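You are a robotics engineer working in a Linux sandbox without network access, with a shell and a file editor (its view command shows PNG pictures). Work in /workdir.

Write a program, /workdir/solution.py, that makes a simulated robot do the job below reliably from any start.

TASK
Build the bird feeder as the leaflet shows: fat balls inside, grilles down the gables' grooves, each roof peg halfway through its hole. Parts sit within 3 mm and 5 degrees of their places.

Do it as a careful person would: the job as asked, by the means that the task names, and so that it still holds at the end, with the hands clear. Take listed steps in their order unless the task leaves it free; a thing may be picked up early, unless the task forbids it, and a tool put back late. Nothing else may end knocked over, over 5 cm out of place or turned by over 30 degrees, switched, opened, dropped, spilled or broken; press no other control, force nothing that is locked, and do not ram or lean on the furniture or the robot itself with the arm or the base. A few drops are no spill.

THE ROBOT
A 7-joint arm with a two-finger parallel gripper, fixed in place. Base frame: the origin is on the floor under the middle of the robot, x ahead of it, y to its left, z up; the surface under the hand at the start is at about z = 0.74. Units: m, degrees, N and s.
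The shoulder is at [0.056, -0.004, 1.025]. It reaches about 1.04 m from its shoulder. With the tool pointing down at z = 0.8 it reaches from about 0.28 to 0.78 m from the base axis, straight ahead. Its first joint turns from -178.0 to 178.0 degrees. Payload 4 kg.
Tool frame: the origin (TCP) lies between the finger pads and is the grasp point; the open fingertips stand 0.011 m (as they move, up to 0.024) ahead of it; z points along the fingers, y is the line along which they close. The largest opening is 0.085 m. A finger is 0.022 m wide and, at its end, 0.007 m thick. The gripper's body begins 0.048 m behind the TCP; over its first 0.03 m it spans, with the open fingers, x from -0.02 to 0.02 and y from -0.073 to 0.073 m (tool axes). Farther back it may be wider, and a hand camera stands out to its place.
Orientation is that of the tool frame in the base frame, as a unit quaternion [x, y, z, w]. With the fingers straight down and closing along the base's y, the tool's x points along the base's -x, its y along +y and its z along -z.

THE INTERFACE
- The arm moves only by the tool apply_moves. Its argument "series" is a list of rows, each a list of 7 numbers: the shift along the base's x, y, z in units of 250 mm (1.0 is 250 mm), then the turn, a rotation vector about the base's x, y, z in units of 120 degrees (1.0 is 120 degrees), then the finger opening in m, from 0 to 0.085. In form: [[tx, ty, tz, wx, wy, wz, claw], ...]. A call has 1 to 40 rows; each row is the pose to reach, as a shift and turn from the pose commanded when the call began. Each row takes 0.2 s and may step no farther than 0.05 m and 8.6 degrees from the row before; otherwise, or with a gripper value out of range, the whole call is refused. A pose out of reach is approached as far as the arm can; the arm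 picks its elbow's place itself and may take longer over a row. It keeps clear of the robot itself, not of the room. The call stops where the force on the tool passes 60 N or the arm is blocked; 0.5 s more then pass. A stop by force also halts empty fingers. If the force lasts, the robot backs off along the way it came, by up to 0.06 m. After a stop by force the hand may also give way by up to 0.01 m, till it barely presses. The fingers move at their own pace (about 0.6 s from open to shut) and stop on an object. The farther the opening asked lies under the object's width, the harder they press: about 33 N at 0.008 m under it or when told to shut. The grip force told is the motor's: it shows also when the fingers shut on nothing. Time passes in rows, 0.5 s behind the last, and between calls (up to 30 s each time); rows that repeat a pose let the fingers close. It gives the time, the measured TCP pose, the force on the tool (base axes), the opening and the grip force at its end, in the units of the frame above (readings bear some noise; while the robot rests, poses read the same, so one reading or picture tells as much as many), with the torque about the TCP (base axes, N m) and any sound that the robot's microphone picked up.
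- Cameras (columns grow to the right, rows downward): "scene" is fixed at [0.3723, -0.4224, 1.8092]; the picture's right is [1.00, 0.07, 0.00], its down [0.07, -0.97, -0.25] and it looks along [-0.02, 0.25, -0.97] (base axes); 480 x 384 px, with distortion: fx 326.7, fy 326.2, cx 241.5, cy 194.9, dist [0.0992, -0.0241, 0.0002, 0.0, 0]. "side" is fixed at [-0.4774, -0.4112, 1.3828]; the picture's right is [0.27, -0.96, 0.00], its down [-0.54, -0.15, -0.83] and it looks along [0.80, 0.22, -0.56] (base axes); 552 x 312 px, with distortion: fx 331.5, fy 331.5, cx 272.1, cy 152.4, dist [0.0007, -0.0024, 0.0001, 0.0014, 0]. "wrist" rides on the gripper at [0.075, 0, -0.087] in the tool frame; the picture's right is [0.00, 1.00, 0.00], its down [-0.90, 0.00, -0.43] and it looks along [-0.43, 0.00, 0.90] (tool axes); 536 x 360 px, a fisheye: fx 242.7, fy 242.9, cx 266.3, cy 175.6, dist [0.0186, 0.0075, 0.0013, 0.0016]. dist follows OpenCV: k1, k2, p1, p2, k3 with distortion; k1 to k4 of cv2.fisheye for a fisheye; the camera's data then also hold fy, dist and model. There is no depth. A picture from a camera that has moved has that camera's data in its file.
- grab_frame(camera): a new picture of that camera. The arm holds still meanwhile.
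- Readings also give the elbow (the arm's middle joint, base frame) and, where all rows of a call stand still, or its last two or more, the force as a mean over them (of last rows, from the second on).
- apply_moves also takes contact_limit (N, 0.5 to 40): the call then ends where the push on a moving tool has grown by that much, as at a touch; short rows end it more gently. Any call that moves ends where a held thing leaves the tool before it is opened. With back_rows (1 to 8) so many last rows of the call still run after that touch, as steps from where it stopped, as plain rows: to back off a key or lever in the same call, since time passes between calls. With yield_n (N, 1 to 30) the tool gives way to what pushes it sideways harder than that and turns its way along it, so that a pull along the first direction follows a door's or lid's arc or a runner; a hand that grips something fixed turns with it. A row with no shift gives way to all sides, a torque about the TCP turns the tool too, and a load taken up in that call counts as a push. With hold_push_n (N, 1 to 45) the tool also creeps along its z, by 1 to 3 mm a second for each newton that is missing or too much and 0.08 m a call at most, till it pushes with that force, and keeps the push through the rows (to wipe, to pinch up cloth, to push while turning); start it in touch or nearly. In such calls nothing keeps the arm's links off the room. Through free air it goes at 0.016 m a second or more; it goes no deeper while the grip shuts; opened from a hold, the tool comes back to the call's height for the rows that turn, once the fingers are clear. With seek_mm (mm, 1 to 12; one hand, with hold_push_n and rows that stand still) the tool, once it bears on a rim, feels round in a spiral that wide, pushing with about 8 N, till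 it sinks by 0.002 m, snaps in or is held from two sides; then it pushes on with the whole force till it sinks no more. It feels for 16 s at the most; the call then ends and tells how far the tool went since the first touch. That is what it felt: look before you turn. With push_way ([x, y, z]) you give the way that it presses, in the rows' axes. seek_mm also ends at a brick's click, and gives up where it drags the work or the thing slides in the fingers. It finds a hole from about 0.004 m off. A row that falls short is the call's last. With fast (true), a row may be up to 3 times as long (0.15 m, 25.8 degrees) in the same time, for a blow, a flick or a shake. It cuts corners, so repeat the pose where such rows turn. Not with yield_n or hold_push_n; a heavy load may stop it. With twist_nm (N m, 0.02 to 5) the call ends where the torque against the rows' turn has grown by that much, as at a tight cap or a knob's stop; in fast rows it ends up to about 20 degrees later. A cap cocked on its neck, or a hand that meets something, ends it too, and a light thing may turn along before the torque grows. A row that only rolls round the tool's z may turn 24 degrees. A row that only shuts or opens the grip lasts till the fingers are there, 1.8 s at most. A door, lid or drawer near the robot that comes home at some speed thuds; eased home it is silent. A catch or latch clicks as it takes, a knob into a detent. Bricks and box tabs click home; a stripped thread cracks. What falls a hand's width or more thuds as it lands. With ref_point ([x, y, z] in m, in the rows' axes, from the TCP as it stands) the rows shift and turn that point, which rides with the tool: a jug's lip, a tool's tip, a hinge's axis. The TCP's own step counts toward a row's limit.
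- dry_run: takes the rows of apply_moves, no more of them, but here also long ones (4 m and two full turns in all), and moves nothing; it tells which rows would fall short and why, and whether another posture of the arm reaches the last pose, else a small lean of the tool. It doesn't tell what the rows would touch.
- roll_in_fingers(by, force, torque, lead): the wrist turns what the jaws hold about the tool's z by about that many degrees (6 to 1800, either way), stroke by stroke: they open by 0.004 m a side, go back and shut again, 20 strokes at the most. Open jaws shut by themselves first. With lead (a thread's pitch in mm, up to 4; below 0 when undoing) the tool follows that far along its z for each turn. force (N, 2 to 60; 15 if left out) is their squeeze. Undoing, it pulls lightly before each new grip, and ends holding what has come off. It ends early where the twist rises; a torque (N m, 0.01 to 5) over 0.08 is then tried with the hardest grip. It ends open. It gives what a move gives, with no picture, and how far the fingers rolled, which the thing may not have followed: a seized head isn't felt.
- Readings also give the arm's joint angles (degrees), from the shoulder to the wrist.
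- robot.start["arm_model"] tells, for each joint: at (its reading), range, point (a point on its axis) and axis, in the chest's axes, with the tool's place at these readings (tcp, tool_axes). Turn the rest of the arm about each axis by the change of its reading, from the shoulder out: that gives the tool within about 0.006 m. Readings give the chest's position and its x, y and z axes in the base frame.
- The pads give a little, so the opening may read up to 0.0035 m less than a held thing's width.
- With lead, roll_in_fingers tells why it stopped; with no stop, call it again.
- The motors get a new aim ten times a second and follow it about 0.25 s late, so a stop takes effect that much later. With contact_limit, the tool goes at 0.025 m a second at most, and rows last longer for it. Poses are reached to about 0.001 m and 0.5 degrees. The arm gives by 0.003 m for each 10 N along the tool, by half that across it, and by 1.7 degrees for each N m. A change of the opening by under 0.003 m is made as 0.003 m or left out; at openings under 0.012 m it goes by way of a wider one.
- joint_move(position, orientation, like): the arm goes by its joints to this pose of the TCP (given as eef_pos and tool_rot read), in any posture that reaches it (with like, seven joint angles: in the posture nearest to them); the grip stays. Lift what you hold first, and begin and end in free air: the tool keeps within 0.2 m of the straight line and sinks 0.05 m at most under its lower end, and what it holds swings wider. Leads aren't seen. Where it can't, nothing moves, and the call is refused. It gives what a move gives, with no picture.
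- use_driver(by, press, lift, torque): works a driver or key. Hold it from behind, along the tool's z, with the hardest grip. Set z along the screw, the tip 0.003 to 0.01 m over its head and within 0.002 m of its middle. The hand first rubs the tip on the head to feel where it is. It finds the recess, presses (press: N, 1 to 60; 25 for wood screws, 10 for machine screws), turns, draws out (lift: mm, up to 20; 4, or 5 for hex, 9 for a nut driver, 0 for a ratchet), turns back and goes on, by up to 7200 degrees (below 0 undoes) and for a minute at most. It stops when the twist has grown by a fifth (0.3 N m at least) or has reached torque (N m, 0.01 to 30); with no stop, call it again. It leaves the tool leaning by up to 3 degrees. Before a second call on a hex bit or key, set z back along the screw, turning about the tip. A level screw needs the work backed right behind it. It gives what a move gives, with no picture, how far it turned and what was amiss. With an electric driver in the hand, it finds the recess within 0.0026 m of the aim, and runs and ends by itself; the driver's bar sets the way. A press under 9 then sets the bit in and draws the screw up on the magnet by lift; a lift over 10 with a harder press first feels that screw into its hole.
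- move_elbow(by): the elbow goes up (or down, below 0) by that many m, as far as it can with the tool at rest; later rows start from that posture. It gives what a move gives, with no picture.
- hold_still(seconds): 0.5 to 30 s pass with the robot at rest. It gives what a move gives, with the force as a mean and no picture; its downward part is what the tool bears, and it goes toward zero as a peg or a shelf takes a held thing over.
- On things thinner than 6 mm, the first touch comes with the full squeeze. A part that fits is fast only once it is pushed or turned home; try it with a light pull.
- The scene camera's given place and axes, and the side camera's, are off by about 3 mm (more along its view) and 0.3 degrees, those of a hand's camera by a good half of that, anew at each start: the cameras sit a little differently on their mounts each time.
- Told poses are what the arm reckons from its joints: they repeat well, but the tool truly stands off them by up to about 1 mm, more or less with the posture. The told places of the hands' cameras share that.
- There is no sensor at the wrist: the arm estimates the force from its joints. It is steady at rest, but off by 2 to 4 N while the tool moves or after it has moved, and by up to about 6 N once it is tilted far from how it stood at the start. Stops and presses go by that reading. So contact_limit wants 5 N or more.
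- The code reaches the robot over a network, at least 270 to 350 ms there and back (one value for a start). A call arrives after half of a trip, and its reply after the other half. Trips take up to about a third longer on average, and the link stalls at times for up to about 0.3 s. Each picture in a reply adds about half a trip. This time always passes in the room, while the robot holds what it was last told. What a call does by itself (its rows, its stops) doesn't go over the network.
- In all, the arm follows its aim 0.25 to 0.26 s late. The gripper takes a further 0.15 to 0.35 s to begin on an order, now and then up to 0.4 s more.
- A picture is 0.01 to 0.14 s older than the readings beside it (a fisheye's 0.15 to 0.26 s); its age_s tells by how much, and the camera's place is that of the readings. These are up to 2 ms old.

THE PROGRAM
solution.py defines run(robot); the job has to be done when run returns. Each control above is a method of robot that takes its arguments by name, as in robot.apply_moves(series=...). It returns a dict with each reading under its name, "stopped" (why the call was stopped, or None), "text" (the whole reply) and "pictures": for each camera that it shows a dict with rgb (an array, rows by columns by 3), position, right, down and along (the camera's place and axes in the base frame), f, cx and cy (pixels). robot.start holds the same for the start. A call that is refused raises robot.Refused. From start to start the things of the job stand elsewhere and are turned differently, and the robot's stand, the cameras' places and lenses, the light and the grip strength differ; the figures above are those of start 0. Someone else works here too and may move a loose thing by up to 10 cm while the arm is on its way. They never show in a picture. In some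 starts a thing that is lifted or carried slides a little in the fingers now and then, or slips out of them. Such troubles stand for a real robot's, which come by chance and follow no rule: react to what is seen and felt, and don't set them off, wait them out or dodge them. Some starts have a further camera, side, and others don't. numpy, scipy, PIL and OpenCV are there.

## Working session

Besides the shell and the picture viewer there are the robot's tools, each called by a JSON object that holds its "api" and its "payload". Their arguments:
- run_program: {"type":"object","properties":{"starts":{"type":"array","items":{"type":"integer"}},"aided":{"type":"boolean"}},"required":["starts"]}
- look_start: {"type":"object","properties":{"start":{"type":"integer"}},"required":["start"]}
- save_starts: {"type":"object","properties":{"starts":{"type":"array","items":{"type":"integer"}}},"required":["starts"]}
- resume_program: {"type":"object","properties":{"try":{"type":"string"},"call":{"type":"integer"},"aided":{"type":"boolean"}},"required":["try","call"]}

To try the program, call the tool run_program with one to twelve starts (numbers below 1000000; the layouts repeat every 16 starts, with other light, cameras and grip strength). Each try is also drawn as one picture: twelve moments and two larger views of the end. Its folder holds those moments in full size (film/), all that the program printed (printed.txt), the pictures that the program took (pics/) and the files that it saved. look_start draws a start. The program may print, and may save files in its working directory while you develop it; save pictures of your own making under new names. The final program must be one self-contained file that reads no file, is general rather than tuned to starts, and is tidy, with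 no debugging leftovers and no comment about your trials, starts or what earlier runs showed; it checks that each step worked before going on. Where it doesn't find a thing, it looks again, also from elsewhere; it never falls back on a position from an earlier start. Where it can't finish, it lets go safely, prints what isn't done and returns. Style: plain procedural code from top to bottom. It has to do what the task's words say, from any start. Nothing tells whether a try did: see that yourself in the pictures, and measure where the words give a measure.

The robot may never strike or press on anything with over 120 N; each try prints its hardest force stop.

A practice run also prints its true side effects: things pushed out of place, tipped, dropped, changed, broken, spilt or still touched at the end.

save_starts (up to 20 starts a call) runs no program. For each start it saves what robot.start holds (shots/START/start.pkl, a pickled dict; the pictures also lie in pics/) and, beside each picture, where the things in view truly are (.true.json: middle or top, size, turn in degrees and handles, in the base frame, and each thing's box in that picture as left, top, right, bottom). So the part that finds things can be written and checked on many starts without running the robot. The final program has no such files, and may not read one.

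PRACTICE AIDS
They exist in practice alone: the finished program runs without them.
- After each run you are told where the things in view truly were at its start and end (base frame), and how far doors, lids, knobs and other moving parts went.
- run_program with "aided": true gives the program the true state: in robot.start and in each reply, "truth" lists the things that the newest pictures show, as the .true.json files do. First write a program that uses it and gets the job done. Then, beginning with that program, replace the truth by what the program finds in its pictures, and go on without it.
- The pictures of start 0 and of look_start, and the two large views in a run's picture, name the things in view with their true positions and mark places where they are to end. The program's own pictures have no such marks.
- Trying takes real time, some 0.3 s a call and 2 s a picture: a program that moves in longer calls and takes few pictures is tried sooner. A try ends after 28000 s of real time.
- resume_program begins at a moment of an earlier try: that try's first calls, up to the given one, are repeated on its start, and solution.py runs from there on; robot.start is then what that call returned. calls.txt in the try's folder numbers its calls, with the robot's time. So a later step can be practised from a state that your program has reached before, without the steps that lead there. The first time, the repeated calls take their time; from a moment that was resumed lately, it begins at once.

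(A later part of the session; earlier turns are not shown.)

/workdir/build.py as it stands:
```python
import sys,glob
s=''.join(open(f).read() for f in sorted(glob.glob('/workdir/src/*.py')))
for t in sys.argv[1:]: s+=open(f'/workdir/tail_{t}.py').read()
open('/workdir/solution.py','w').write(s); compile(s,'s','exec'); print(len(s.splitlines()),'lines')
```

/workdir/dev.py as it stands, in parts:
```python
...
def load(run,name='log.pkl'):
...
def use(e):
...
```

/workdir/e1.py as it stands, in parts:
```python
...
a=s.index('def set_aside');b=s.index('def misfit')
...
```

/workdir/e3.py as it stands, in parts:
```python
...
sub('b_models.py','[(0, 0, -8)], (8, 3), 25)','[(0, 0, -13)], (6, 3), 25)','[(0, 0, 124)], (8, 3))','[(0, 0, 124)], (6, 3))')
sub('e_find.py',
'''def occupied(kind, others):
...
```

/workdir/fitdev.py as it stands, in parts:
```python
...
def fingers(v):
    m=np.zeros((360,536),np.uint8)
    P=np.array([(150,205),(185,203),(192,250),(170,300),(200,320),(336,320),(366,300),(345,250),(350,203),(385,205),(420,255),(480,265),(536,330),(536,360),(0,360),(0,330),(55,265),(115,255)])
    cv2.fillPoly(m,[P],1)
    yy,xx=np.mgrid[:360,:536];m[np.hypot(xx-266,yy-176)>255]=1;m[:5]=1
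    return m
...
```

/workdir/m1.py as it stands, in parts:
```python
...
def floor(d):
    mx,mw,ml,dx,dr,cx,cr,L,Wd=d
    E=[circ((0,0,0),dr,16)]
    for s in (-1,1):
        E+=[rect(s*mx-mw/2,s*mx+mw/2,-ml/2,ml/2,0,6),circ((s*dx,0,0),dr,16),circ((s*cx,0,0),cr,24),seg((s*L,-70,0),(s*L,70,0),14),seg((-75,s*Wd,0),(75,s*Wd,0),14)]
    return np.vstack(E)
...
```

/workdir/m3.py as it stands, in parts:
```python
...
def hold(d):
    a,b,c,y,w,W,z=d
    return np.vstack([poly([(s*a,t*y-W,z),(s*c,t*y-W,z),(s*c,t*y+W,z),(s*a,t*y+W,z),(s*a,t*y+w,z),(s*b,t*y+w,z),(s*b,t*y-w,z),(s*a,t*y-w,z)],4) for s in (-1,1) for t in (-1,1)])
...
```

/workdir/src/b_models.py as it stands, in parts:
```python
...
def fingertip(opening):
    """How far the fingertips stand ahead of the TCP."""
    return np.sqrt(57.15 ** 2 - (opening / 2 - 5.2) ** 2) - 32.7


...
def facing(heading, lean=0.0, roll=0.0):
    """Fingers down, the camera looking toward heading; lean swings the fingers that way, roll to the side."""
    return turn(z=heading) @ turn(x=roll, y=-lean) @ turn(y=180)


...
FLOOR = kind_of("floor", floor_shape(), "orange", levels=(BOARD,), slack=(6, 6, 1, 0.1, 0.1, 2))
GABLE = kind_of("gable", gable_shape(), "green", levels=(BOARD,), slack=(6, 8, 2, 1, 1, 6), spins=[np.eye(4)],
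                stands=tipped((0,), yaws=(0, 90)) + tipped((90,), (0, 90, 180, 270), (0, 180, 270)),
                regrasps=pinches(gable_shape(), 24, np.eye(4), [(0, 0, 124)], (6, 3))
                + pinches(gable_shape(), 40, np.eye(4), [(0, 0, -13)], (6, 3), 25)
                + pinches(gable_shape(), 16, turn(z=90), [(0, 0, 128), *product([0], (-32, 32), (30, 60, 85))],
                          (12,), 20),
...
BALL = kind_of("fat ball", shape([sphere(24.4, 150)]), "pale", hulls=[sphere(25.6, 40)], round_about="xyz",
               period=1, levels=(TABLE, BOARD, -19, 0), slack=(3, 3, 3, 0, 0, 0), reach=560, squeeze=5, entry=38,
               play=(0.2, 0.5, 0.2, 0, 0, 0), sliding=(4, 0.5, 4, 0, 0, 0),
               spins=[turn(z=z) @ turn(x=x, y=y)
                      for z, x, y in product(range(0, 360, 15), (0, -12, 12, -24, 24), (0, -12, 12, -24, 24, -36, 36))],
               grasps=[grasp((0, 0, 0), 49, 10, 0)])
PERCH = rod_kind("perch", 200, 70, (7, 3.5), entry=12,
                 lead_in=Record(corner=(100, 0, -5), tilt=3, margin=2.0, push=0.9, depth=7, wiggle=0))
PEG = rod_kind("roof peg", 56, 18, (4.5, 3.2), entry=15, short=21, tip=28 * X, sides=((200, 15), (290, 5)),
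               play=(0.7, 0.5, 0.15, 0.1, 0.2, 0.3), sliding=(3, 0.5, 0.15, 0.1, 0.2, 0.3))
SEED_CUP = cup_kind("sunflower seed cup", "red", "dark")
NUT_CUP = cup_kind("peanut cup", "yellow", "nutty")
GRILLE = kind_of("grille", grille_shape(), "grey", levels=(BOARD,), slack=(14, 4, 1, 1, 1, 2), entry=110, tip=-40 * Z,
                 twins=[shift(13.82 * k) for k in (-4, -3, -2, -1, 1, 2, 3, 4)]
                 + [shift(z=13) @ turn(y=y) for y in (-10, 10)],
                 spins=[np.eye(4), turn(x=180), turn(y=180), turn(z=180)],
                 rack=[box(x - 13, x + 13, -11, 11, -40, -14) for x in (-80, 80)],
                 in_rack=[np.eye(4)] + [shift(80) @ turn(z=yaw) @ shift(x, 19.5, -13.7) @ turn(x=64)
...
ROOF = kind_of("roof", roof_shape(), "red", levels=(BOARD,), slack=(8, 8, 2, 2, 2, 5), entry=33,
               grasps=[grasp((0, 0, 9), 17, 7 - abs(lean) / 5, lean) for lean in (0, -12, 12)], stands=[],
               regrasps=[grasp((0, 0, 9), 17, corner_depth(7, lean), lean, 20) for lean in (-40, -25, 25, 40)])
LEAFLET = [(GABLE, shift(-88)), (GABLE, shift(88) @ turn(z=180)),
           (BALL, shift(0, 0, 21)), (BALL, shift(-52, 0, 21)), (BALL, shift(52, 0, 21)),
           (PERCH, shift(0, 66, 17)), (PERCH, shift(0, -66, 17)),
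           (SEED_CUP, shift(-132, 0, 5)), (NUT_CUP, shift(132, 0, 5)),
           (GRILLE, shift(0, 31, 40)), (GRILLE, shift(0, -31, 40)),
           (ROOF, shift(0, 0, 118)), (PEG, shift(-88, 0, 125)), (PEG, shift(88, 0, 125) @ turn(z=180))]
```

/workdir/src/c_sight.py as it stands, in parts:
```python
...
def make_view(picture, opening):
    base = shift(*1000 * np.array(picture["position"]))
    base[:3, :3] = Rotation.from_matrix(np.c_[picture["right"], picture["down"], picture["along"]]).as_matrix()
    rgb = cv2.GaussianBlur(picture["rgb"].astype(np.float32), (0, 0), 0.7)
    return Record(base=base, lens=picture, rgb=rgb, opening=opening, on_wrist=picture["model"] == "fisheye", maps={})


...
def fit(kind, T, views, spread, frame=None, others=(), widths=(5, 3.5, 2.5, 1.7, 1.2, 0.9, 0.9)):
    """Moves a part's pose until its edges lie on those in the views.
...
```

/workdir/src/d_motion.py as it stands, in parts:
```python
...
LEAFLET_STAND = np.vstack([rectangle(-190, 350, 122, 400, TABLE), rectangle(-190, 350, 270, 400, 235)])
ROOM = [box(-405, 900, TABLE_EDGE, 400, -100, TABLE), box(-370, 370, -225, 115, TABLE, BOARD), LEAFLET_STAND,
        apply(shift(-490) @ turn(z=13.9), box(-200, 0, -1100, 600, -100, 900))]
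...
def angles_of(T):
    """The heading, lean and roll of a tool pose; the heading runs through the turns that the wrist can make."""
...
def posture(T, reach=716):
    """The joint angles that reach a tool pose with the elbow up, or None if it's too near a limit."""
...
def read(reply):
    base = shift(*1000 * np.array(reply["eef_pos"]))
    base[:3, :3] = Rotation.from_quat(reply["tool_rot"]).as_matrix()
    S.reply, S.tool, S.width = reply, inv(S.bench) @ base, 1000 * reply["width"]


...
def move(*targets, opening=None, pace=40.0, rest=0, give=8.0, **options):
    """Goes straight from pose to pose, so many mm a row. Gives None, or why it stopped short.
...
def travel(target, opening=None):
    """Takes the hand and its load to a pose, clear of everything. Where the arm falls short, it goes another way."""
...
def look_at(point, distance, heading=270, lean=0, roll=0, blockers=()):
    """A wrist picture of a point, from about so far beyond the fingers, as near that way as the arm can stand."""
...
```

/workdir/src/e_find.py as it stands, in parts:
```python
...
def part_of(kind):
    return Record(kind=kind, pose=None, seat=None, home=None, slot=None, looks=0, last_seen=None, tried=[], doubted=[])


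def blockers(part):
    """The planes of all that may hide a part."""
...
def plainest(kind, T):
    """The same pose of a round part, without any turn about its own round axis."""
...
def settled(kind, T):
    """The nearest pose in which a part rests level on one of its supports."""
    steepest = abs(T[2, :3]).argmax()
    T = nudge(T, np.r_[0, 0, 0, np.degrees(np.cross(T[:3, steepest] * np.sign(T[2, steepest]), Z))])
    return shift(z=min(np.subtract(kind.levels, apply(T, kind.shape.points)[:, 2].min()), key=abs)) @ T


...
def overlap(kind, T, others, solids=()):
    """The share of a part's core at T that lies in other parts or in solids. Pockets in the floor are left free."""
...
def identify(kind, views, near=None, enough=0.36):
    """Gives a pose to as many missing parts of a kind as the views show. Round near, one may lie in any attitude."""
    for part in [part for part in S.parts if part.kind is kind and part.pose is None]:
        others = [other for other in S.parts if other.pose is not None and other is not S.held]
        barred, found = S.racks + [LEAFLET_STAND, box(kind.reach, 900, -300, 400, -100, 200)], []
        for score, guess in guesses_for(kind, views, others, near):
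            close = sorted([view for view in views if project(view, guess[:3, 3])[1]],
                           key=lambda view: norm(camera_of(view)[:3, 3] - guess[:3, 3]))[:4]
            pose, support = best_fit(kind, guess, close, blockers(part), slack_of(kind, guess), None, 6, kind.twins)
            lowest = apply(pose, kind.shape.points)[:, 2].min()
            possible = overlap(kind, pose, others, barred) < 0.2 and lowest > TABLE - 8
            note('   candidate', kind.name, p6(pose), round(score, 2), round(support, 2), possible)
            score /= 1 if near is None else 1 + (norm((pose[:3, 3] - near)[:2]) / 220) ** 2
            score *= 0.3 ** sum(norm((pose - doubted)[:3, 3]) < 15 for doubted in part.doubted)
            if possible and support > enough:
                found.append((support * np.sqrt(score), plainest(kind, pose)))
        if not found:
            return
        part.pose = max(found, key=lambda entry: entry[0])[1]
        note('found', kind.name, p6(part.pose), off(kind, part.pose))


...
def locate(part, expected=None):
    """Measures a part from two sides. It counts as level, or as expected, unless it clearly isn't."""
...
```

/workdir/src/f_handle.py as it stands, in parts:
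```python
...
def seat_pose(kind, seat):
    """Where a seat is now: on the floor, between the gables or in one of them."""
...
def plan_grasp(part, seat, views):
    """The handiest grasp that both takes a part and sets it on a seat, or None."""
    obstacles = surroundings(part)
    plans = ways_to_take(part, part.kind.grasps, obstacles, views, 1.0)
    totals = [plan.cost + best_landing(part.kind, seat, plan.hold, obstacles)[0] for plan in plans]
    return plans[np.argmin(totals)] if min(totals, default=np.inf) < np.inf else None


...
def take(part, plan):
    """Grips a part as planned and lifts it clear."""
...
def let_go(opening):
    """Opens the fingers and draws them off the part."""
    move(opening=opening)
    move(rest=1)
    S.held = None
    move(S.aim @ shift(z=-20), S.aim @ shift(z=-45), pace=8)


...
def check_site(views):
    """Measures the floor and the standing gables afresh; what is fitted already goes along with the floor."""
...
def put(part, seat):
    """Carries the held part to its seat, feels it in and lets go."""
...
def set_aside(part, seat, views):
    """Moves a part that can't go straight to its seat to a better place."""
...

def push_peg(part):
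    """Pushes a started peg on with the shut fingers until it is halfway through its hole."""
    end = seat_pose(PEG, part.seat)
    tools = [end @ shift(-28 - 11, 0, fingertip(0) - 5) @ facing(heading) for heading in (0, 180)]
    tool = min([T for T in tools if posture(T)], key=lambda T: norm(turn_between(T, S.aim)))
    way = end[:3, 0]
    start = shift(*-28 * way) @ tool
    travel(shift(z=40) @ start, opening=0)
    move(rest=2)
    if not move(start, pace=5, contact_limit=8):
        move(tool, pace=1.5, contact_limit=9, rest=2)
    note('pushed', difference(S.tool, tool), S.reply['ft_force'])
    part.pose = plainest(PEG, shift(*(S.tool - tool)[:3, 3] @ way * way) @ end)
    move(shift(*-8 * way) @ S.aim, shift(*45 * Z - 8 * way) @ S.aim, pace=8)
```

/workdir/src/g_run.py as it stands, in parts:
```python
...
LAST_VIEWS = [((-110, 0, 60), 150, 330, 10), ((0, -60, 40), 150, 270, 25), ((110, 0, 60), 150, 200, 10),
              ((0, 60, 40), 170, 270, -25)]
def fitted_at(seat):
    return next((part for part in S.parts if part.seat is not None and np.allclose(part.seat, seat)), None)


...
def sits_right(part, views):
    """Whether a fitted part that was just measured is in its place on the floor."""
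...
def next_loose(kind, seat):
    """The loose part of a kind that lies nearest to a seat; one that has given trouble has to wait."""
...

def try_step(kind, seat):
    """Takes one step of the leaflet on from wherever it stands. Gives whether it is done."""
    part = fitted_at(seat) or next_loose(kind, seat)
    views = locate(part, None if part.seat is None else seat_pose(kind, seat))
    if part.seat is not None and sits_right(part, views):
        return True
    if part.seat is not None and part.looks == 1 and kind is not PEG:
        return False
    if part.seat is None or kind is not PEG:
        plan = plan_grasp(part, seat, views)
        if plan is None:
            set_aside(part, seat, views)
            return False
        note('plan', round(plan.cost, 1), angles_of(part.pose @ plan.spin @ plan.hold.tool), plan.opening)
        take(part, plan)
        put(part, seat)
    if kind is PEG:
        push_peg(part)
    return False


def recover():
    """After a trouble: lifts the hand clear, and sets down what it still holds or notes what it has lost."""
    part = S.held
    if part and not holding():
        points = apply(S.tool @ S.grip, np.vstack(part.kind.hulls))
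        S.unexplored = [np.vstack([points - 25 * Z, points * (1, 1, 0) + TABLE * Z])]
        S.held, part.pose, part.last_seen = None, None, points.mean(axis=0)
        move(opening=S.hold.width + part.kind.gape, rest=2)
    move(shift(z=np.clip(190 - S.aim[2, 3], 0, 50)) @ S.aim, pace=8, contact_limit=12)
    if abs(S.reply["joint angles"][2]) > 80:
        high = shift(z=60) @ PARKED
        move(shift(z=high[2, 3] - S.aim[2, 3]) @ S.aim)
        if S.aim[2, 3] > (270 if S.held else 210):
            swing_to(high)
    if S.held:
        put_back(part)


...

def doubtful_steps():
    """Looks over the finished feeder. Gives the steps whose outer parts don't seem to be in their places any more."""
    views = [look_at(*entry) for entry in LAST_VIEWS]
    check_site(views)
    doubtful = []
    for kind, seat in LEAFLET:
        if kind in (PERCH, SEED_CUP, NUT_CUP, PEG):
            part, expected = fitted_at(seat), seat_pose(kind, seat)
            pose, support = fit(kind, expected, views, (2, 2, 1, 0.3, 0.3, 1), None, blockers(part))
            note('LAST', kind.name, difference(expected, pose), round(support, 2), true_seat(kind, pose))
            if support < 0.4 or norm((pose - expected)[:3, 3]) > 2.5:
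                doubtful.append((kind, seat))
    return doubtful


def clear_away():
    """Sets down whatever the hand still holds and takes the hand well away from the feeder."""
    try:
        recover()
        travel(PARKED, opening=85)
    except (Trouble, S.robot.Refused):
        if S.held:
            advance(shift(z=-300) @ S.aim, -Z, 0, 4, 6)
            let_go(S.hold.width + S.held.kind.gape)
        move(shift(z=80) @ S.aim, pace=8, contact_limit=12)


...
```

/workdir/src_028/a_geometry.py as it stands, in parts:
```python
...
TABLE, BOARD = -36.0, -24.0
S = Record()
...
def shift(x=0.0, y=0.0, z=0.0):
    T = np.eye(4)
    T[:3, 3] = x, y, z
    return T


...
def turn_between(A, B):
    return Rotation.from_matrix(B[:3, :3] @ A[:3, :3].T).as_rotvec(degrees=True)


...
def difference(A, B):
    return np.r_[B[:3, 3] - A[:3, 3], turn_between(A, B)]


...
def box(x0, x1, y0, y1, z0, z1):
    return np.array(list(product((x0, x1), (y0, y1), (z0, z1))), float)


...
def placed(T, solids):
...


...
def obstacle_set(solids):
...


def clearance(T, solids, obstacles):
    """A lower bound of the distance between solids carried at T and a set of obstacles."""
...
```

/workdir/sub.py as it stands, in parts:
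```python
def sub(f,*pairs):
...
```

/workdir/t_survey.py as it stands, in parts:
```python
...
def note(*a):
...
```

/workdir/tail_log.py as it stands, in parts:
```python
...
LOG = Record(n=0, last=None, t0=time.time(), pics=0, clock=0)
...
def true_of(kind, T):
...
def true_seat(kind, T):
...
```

```bash
cd /workdir && cat > t_lean.py <<'EOF'
import glob,pickle,sys
exec(open('dev.py').read())
for d in sorted(glob.glob(f'/workdir/runs/{sys.argv[1]}')):
    E=[]
    with open(d+'/log.pkl','rb') as f:
        while True:
            try: E.append(pickle.load(f))
            except EOFError: break
    S.bench=E[-1]['bench'];out=[];prev=None;F=None
    for e in E:
        LOG.last=e['truth'];P,_=true_of(FLOOR,np.eye(4));F=P if P is not None else F
        n=sum(p[2] is not None for p in e['parts'])
        if n<12: continue
        R,_=true_of(ROOF,shift(0,0,118))
        if R is None: continue
        pg=[true_of(PEG,shift(s*88,0,125))[0] for s in (-1,1)]
        s='%d%s:%.1f'%(n,'h' if e['held'] else '',R[0,3]-F[0,3])+''.join('/%.1f'%(p[0,3]-F[0,3]-s*88) for p,s in zip(pg,(-1,1)) if p is not None and p[2,3]>110 and abs(p[0,3]-s*88)<9)
        if s!=prev: out.append(s)
        prev=s
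    print(d[-4:],' '.join(out))
EOF
python t_lean.py '030*'
```

```text
1000 12:-0.7 12h:-0.7 13:-0.7/1.0 13h:-0.7/1.0 13h:0.0/1.7 14:-0.7/1.0/-0.3
1001 12:1.0 12h:1.0 13:2.0/1.0 13h:2.0/1.0 13h:0.0/-2.0 13h:-1.0/-2.0 14:0.0/-3.0/-1.0
1002 12:0.0 12h:0.0 13:0.0/-1.0 13h:0.0/-1.0 13h:-1.0/-2.0 14:0.0/-3.0/1.0 13:0.0/-3.0/1.0
1003 12:0.0 12h:0.0 12h:1.0 13:-1.0/-1.0 13h:-1.0/-1.0 13h:0.0/0.0 14:0.0/-1.0/-1.0
1004 12:-0.7 12h:-0.7 13:0.7/-0.4 13h:0.7/-0.4 13h:-0.7/-1.1 14:-0.7/-1.8/0.4
1005 12:1.4 12h:1.4 12h:4.2 12h:1.4 12h:0.0 13:0.7/2.4 13h:0.7/2.4 13h:-0.7/0.3 13h:-1.4/0.3 13h:0.0/0.3 14:0.7/0.3/-1.7
1007 12:0.0 12h:0.0 13:0.7/-0.4 13h:0.7/-0.4 13h:-1.4/-1.8 13h:-0.7/-1.8 13h:-2.1/-2.5 13h:-1.4/-1.8 14:0.0/-1.1/-1.7
1008 12:1.4 12h:1.4 12h:0.7 13:1.4/0.3 13h:1.4/0.3 13h:-0.7/-1.1 14:0.0/-2.5/0.4
```

```bash
cd /workdir && cp -r src src_030 && cat > e5.py <<'EOF'
from sub import sub
s=open('/workdir/src/f_handle.py').read()
i=s.index('def push_peg(part):')
s=s[:i]+'''def peg_depths(part):
    """How far a peg is beyond halfway, reckoned from its hole as that stands now and from the floor."""
    return np.array([(inv(seat) @ part.pose)[0, 3] for seat in (seat_pose(PEG, part.seat), S.floor.pose @ part.seat)])


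def upright_tool(place):
    """The nearer of the two tool poses at a place that point down and close across its x axis."""
    tools = [place @ facing(heading) for heading in (0, 180)]
    return min(tools, key=lambda T: (not posture(T), norm(turn_between(T, S.aim))))


def push_peg(part, by):
    """Pushes a started peg on by so many mm with the shut fingers."""
    goal = seat_pose(PEG, part.seat) @ shift(peg_depths(part)[0] + by)
    way, tool = goal[:3, 0], upright_tool(goal @ shift(-part.standoff, 0, fingertip(0) - 2.5))
    start = shift(*-(by + 8) * way) @ tool
    travel(shift(z=40) @ start, opening=0)
    move(rest=2)
    if not move(start, pace=5, contact_limit=8):
        move(tool, pace=1.5, contact_limit=9, rest=2)
    note('pushed', round(by, 1), round(part.standoff, 1), difference(S.tool, tool), S.reply['ft_force'])
    part.pose = plainest(PEG, goal @ shift(max(-by, (S.tool - tool)[:3, 3] @ way)))
    part.looks, part.pushes = 0, part.pushes + 1
    move(shift(*-8 * way) @ S.aim, shift(*45 * Z - 8 * way) @ S.aim, pace=8)


def draw_peg(part, by):
    """Draws a peg that has gone too far back by its outer end."""
    hole = seat_pose(PEG, part.seat)
    tool = upright_tool(hole @ shift(-21.5, 0, fingertip(10) - 3.2))
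    travel(shift(z=40) @ tool, opening=22)
    if not move(tool, pace=5, contact_limit=8):
        move(opening=10 - PEG.squeeze)
        move(rest=1)
        move(shift(*-by * hole[:3, 0]) @ S.aim, pace=1.5, contact_limit=12)
        part.pose = shift(*(S.tool - tool)[:3, 3] @ hole[:3, 0] * hole[:3, 0]) @ part.pose
    note('drawn', round(by, 1), difference(S.tool, tool), S.width, S.reply['ft_force'])
    let_go(22)
'''
open('/workdir/src/f_handle.py','w').write(s)
sub('e_find.py','''    return Record(kind=kind, pose=None, seat=None, home=None, slot=None, looks=0, last_seen=None, tried=[], doubted=[])
''','''    return Record(kind=kind, pose=None, seat=None, home=None, slot=None, last_seen=None, tried=[], doubted=[],
                  looks=0, pushes=0, standoff=39.0)
''')
s=open('/workdir/src/g_run.py').read()
i,j=s.index('def try_step'),s.index('def recover')
s=s[:i]+'''def centre_peg(part):
    """Measures a peg in its hole and moves it toward halfway. Gives whether it is there."""
    pushed_to = part.pose
    right = sits_right(part, locate(part))
    if part.looks == 1:
        part.standoff = np.clip(part.standoff + (inv(pushed_to) @ part.pose)[0, 3], 37, 41)
    depth = peg_depths(part).mean()
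    note('DEPTH', peg_depths(part), round(part.standoff, 1), part.pushes)
    if depth < -min(2.0, 0.6 + 0.3 * part.pushes):
        push_peg(part, -0.3 - depth)
        return False
    if depth > 1.8 and part.looks > 1:
        draw_peg(part, depth + 6)
    return right and depth <= 1.8


def try_step(kind, seat):
    """Takes one step of the leaflet on from wherever it stands. Gives whether it is done."""
    part = fitted_at(seat) or next_loose(kind, seat)
    if kind is PEG and part.seat is not None:
        return centre_peg(part)
    views = locate(part, None if part.seat is None else seat_pose(kind, seat))
    if part.seat is not None and sits_right(part, views):
        return True
    if part.seat is not None and part.looks == 1:
        return False
    plan = plan_grasp(part, seat, views)
    if plan is None:
        set_aside(part, seat, views)
        return False
    note('plan', round(plan.cost, 1), angles_of(part.pose @ plan.spin @ plan.hold.tool), plan.opening)
    take(part, plan)
    put(part, seat)
    if kind is PEG:
        push_peg(part, -3 - peg_depths(part).mean())
    return False


'''+s[j:]
i,j=s.index('def doubtful_steps'),s.index('def clear_away')
s=s[:i]+'''def doubtful_steps():
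    """Looks over the finished feeder. Gives the steps to go through again: a cup's if it seems to have moved, and
    those of the pegs, since fitting the second one rocks the first."""
    views = [look_at(*entry) for entry in LAST_VIEWS]
    check_site(views)
    doubtful = []
    for kind, seat in LEAFLET:
        if kind.filling:
            expected = seat_pose(kind, seat)
            pose, support = fit(kind, expected, views, (2, 2, 1, 0.3, 0.3, 1), None, blockers(fitted_at(seat)))
            note('LAST', kind.name, difference(expected, pose), round(support, 2), true_seat(kind, pose))
            if support < 0.3 or norm((pose - expected)[:3, 3]) > 2.5:
                doubtful.append((kind, seat))
    return doubtful + LEAFLET[-2:]


'''+s[j:]
open('/workdir/src/g_run.py','w').write(s)
EOF
PYTHONPATH=. python e5.py && python build.py log && for r in 1008 1002; do grep -n "candidate\|found" runs/030_start$r/log.txt | grep "grille\|cup" | cut -c1-140 | head -50; echo; done; cat t_survey.py
```

```text
1808 lines
29:[28/13]  candidate grille [-271.68 -36.05 17.81 0.7 -1.95 0.11] 1.0 0.56 True
30:[28/13]  candidate grille [-271.69 -36.03 17.79 0.72 -1.94 0.11] 0.98 0.56 True
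31:[28/13]  candidate grille [-291.52 -89.88 15.49 -0.95 -0.49 5.77] 0.96 0.3 True
32:[28/13]  candidate grille [-213.84 -95.74 28.49 12.97 2.02 169.29] 0.9 0.26 True
33:[28/13]  candidate grille [-167.63 10.27 16.32 -1.47 -0.89 89.82] 0.88 0.18 True
34:[28/13]  candidate grille [-208.11 -96.84 16.56 -0.97 3.5 170.] 0.86 0.29 True
35:[28/13]  candidate grille [-271.32 -32.65 16.24 4.3  0.37 1.84] 0.82 0.44 True
36:[28/13] found grille [-271.68 -36.05 17.81 0.7 -1.95 0.11] vs truth [0.6 0.4 1.8] yaw 0 tilt 0
37:[28/13]  candidate grille [-291.52 -89.88 15.49 -0.95 -0.49 5.77] 1.0 0.3 True
38:[28/13]  candidate grille [-213.84 -95.74 28.49 12.97 2.02 169.29] 0.93 0.26 True
39:[28/13]  candidate grille [-208.11 -96.84 16.56 -0.97 3.5 170.] 0.9 0.29 True
40:[28/13]  candidate grille [-167.7 10.24 16.33 -1.51 -0.98 89.86] 0.89 0.17 True
41:[28/13]  candidate grille [-228.2 -86.67 15.37 1.19 -0.14 3.98] 0.83 0.3 True
42:[28/13]  candidate grille [204.81 -155.6 16.74 -8.77 -0.38 1.15] 0.81 0.24 True
43:[28/13]  candidate grille [-214.45 9.22 28.66 9.75 -10.53 -0.5] 0.81 0.21 True
45:[43/20]  candidate grille [-165.31 -44.96 4.27 -2.19 -2.59 92.3] 1.0 0.21 True
46:[43/20]  candidate grille [-233.3 -88.3  3.54 1.36 -0.8  2.34] 0.97 0.31 True
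47:[43/20]  candidate grille [-274.11 -87.09 3.7 -3.42 2.23 4.71] 0.85 0.39 True
48:[43/20]  candidate grille [-165.3 -45.  4.23 -1.84 -3.02 92.28] 0.81 0.22 True
49:[43/20]  candidate grille [286.53 222.21 16.92 3.8 3.29 90.84] 0.81 0.6 False
50:[43/20]  candidate grille [97.24 -167.66 15.5 -6.59 -0.08 7.07] 0.81 0.28 True
51:[43/20]  candidate grille [254.05 -159.17 4.  -7.59 0.18 0.26] 0.81 0.43 True
55:[64/28]  candidate grille [-195.51 -114.58 3.64 -1.87 -0.36 165.42] 1.0 0.33 True
56:[64/28]  candidate grille [260.11 288.66 40.61 1.25 3.15 105.98] 0.98 0.36 False
57:[64/28]  candidate grille [-212.34 -79.72 39.59 -0.73 -1.4 -0.97] 0.92 0.31 True
58:[64/28]  candidate grille [-186.34 -104.47 39.92 -2.78 2.29 165.31] 0.91 0.33 True
59:[64/28]  candidate grille [16.62 182.18 15.72 -16.2 3.34 156.94] 0.85 0.28 False
60:[64/28]  candidate grille [187.28 261.83 27.25 -1.44 10. -8.61] 0.84 0.5 False
61:[64/28]  candidate grille [120.34 -154.96 40.97 -1.02 3.16 118.41] 0.84 0.16 True
118:[64/28]  candidate sunflower seed cup [-25.16 196.96 17.88 -16.48 43.91 75.31] 1.0 0.23 False
119:[64/28]  candidate sunflower seed cup [-15.95 206.94 3.46 -12.1 48.36 81.14] 0.98 0.28 False
120:[64/28]  candidate sunflower seed cup [205.41 169.67 -21.56 -38.21 46.84 90.81] 0.95 0.68 False
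121:[64/28]  candidate sunflower seed cup [209.75 141.63 14.65 94.18 89.75 -52.83] 0.91 0.39 True
122:[64/28]  candidate sunflower seed cup [171.68 165.57 -15.12 -37.95 48.49 94.47] 0.89 0.7 False
123:[64/28]  candidate sunflower seed cup [-363.79 31.71 -11.6  9.73 -2.84 -125.56] 0.86 0.55 True
124:[64/28]  candidate sunflower seed cup [140.21 139.05 25.4 -34.29 54.01 99.89] 0.84 0.68 True
125:[64/28] found sunflower seed cup [140.21 139.05 25.4 -55.23 2.1 -1.1] vs truth [502.4 109.8 34.4] yaw -56 tilt 0
126:[64/28]  candidate peanut cup [-227.79 -225.99 -9.02 -1.67 1.51 33.36] 1.0 0.58 True
127:[64/28]  candidate peanut cup [-227.07 -224.92 -7.57 3.23 -1.46 -64.01] 0.59 0.53 True
128:[64/28]  candidate peanut cup [-227.92 -226.1 -9.31 -1.92 1.21 -4.75] 0.43 0.58 True
129:[64/28]  candidate peanut cup [-257.19 -236.61 -13.14 47.19 90.61 39.48] 0.42 0.06 True
130:[64/28]  candidate peanut cup [-243.56 -208.78 -16.48 -114.8 -12.24 53.93] 0.41 0.04 True
131:[64/28]  candidate peanut cup [-204.94 -228.08 3.51 38.09 56.03 -109.75] 0.39 0.05 True
132:[64/28]  candidate peanut cup [-229.47 -249.28 -20.31 -21.47 83.81 120.33] 0.35 0.22 False
133:[64/28] found peanut cup [-227.79 -225.99 -9.02 -2.01 0.96 -0.02] vs truth [-0.3 -0.8 -0.] yaw -136 tilt 0
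323:[335/90]  candidate sunflower seed cup [153.57 170. 12.95 64.28 59.84 -74.55] 1.0 0.35 False
324:[335/90]  candidate sunflower seed cup [205.15 167.75 20.41 -70.87 79.31 60.13] 0.93 0.29 False
325:[335/90]  candidate sunflower seed cup [183.11 171.88 15.35 -66.5 69.28 68.92] 0.9 0.37 False
326:[335/90]  candidate sunflower seed cup [172.98 -267.23 -19.07 22.33 40.1 -113.99] 0.86 0.5 True
327:[335/90]  candidate sunflower seed cup [-369.84 28.51 -15.22 -100.62 -102.11 61.67] 0.75 0.74 True

30:[30/13]  candidate grille [-274.92 -92.42 16.73 -0.12 0.21 0.07] 1.0 0.64 True
31:[30/13]  candidate grille [-268.05 -36.71 16.31 -0.43 -1.25 173.14] 0.94 0.29 True
32:[30/13]  candidate grille [-275.26 -36.56 15.03 0.7  0.14 0.02] 0.93 0.59 True
33:[30/13]  candidate grille [-274.72 -92.45 16.69 -0.34 0.11 0.26] 0.92 0.62 True
34:[30/13]  candidate grille [-173.58 4.67 28.93 -10.84 4.7 88.81] 0.85 0.25 True
35:[30/13]  candidate grille [-209.91 -96.28 16.3 -1.22 2.43 171.18] 0.78 0.29 True
36:[30/13]  candidate grille [-275.26 -35.52 15.6  2.46 -0.15 -0.02] 0.72 0.56 True
37:[30/13] found grille [-274.92 -92.42 16.73 -0.12 0.21 0.07] vs truth [0.7 0.1 0.7] yaw 0 tilt 0
38:[30/13]  candidate grille [-268.05 -36.71 16.31 -0.43 -1.25 173.14] 1.0 0.29 True
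39:[30/13]  candidate grille [-275.26 -36.56 15.03 0.7  0.14 0.02] 0.99 0.59 True
40:[30/13]  candidate grille [-173.58 4.67 28.93 -10.84 4.7 88.81] 0.92 0.25 True
41:[30/13]  candidate grille [-275.26 -35.52 15.6  2.46 -0.15 -0.02] 0.77 0.56 True
42:[30/13]  candidate grille [-218.18 10.76 15.9  4.56 -0.15 -1.03] 0.76 0.18 True
43:[30/13]  candidate grille [-375.69 33.51 15.59 -0.34 -2.56 162.78] 0.75 0.2 True
44:[30/13]  candidate grille [-173.88 -26.12 29.38 5.91 -8.88 88.9] 0.75 0.17 True
45:[30/13] found grille [-275.26 -36.56 15.03 0.7  0.14 0.02] vs truth [0.4 0.9 -1.] yaw -0 tilt 0
102:[30/13]  candidate sunflower seed cup [-356.78 -190.22 -9.86 0.49 1.25 141.36] 1.0 0.66 True
103:[30/13]  candidate sunflower seed cup [-357.06 -190.27 -10.26 2.47 -0.88 -51.03] 0.74 0.66 True
104:[30/13]  candidate sunflower seed cup [90.6 141.44 31.18 -40.45 46.51 89.61] 0.68 0.62 True
105:[30/13]  candidate sunflower seed cup [-322.19 -181.7 18.92 40.67 -63.21 -42.99] 0.51 0.07 True
106:[30/13]  candidate sunflower seed cup [86.36 144.65 29.15 -54.72 44.03 102.19] 0.5 0.42 True
107:[30/13]  candidate sunflower seed cup [-357.28 -190.43 -10.59 -0.29 -2.95 95.24] 0.49 0.65 True
108:[30/13]  candidate sunflower seed cup [109.62 148.96 19.44 74.94 116.91 -60.75] 0.48 0.6 False
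109:[30/13] found sunflower seed cup [-356.78 -190.22 -9.86 -0.78 0.67 -0.] vs truth [-1.3 0.3 -0.9] yaw 176 tilt 0
110:[30/13]  candidate peanut cup [-81.82 -252.56 -21.05 -0.07 2.04 80.94] 1.0 0.63 True
111:[30/13]  candidate peanut cup [-75.69 -235.57 9.39 13.75 0.29 66.23] 0.68 0.16 True
112:[30/13]  candidate peanut cup [-78.8 -248.9 -15.08 20.35 -3.48 -100.07] 0.61 0.41 True
113:[30/13]  candidate peanut cup [-98.93 -253.61 -29.07 13.01 51.88 6.] 0.5 0.16 False
114:[30/13]  candidate peanut cup [-83.81 -263.28 -18.43 -8.59 59.07 131.22] 0.42 0.35 True
115:[30/13]  candidate peanut cup [-55.9 -276.65 -9.81 -56.18 -78.45 -136.21] 0.4 0.04 True
116:[30/13]  candidate peanut cup [-89.6 -244.18 -6.4 11.  32.33 40.39] 0.37 0.18 True
117:[30/13] found peanut cup [-81.82 -252.56 -21.05 -1.27 1.38 -0.02] vs truth [-0.3 -0.3 -0.] yaw 104 tilt 0

exec(open('dev.py').read())
quiet='-v' not in sys.argv
def note(*a):
    if not (quiet and 'candidate' in a[0]): print('  ',*a)
for run in [a for a in sys.argv[1:] if a!='-v']:
    L=load('008_start'+run)[:13];use(L[-1]);V=[e['view'] for e in L]
    LOG.last=[t for e in L for t in e['truth']]
    S.floor,S.held=part_of(FLOOR),None;S.parts=[S.floor]+[part_of(k) for k,_ in LEAFLET]
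    S.floor.pose=calibrate(FLOOR,np.eye(4),V);S.racks=[];t=time.time()
    if quiet: note=lambda *a:None
    for kind in (ROOF, GABLE, GRILLE, PERCH, BALL, PEG, SEED_CUP, NUT_CUP):
        identify(kind,V[:8])
        S.racks += [points for part in S.parts if part.kind is kind and part.pose is not None for points in placed(part.pose, kind.rack)]
    o=[]
    for p in S.parts[1:]:
        if p.pose is None: o.append(p.kind.name[-5:]+':None');continue
        P,tl=true_of(p.kind,p.pose)
        d=norm((P-p.pose)[:3,3]) if P is not None else 99
        o.append(f'{p.kind.name[-5:]}:{d:.0f}'+(f'/{np.degrees(np.arccos(p.pose[2,2]))-tl:.0f}' if p.kind.filling and P is not None else ''))
    print(run,f'{time.time()-t:.0f}s',' '.join(o))
```

```bash
cd /workdir && ls -d runs/0[12][0-9]*/log.pkl runs/030*/log.pkl | sed 's/runs.//; s/_start/ /; s/.log.pkl//' | awk '{a[$1]=a[$1]" "$2} END{for(k in a) print k, a[k]}' | sort; cat sub.py; df -h /workdir | tail -1
```

```text
010  0
011  0
012  0
013  0
014  0
015  0
016  209 210 211 212 213 214 215 216 217 218 219 223
017  208 210 211 212 213 214 215 216 217 218 219 223
018  211
019  208
021  213
022  320 322 323 324 326 327 329 331 332 333 334 335
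023  401 402 403 404 405 407 408 409 410 411 412 414
024  512 513 514 515 516 517 518 519 520 521 522 523
025  608 609 610 611 612 613 614 615 616 617 618 619
026  704 705 706 707 708 709 713 714 716 717 718 719
027  800 801 802 803 804 805 806 807 808 809 810 811
028  812 813 814 815 817 818 821 822 826 827
030  1000 1001 1002 1003 1004 1005 1007 1008
def sub(f,*pairs):
    f='/workdir/src/'+f;s=open(f).read()
    for a,b in zip(pairs[::2],pairs[1::2]):
        assert a in s,(f,a)
        s=s.replace(a,b)
    open(f,'w').write(s)
/dev/vda        252G   12G   70G  15% /
```

```bash
cd /workdir && cat > t_survey2.py <<'EOF'
"""survey on logged pictures; prints misses and the weakest supports. usage: t_survey2.py PART(0/1) VARIANT..."""
import sys
exec(open('dev.py').read())
def first(d,n):
    out=[]
    with open(d+'/log.pkl','rb') as f:
        while len(out)<n:
            e=pickle.load(f)
            if 'pic' in e:
                p=dict(e['pic']);p['rgb']=cv2.imdecode(p['rgb'],1);e['view']=make_view(p,e['width']);out.append(e)
    return out
C=[]
def note(*a):
    if 'candidate' in a[0]: C.append(a[1:])
runs=[d for d in sorted(glob.glob('runs/0[23]*')) if d[5:8] in '022 023 024 025 026 027 028 030' and os.path.exists(d+'/log.pkl')]
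for v in sys.argv[2:]: exec(v)
for d in runs[int(sys.argv[1])::2]:
    L=first(d,16);use(L[15]);V=[e['view'] for e in L[:8]]
    LOG.last=[t for e in L[:13] for t in e['truth'] or []]
    known=[(p.kind,p.pose) for p in S.parts if p.pose is not None];floor=S.floor.pose
    if floor is None: print(d,'skip');continue
    S.floor,S.held=part_of(FLOOR),None;S.parts=[S.floor]+[part_of(k) for k,_ in LEAFLET];S.searches=0
    S.floor.pose=floor;S.racks=[];t=time.time();o=[]
    for kind in (ROOF, GABLE, GRILLE, PERCH, BALL, PEG, SEED_CUP, NUT_CUP):
        C.clear();identify(kind,V)
        for p in S.parts:
            if p.kind is not kind: continue
            if p.pose is None: o.append(kind.name+':MISSED');continue
            S.racks+=placed(settled(kind,p.pose),kind.rack)
            P=true_of(kind,p.pose)[0]
            if P is None: P=min([T for k,T in known if k is kind],key=lambda T:norm((T-p.pose)[:3,3]),default=p.pose)
            e=norm((P-p.pose)[:3,3]);s=max(c[3] for c in C if norm(c[1][:3]-p.pose[:3,3])<0.1)
            if e>6 or s<0.45: o.append(f'{kind.name}:{e:.0f}mm/{s}')
    print(d[5:],f'{time.time()-t:.0f}s',' '.join(o),flush=True)
EOF
cat > e6.py <<'EOF'
from sub import sub
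sub('e_find.py','''        barred, found = S.racks + [LEAFLET_STAND, box(kind.reach, 900, -300, 400, -100, 200)], []
''','''        barred, found = S.racks + [LEAFLET_STAND, box(kind.reach, 900, -300, 400, -100, 200)], []
        supports = obstacle_set(sum((placed(other.pose, other.kind.hulls) for other in others), ROOM[:2] + S.racks))
''','''            possible = overlap(kind, pose, others, barred) < 0.2 and lowest > TABLE - 8
''','''            possible = overlap(kind, pose, others, barred) < 0.2 and lowest > TABLE - 8
            possible = possible and clearance(pose, kind.hulls, supports) < 15
''')
EOF
PYTHONPATH=. python e6.py; export OMP_NUM_THREADS=1 OPENBLAS_NUM_THREADS=1; (python t_survey2.py 0 > v/s0.txt 2>&1 &  python t_survey2.py 1 > v/s1.txt 2>&1; wait) & sleep 560; wc -l v/s0.txt v/s1.txt; cat v/s0.txt v/s1.txt | awk 'NF>2'
```

```text
 13 v/s0.txt
 13 v/s1.txt
 26 total
022_start335 35s peanut cup:MISSED
```

```bash
cd /workdir && python build.py log
```

```text
1810 lines
```

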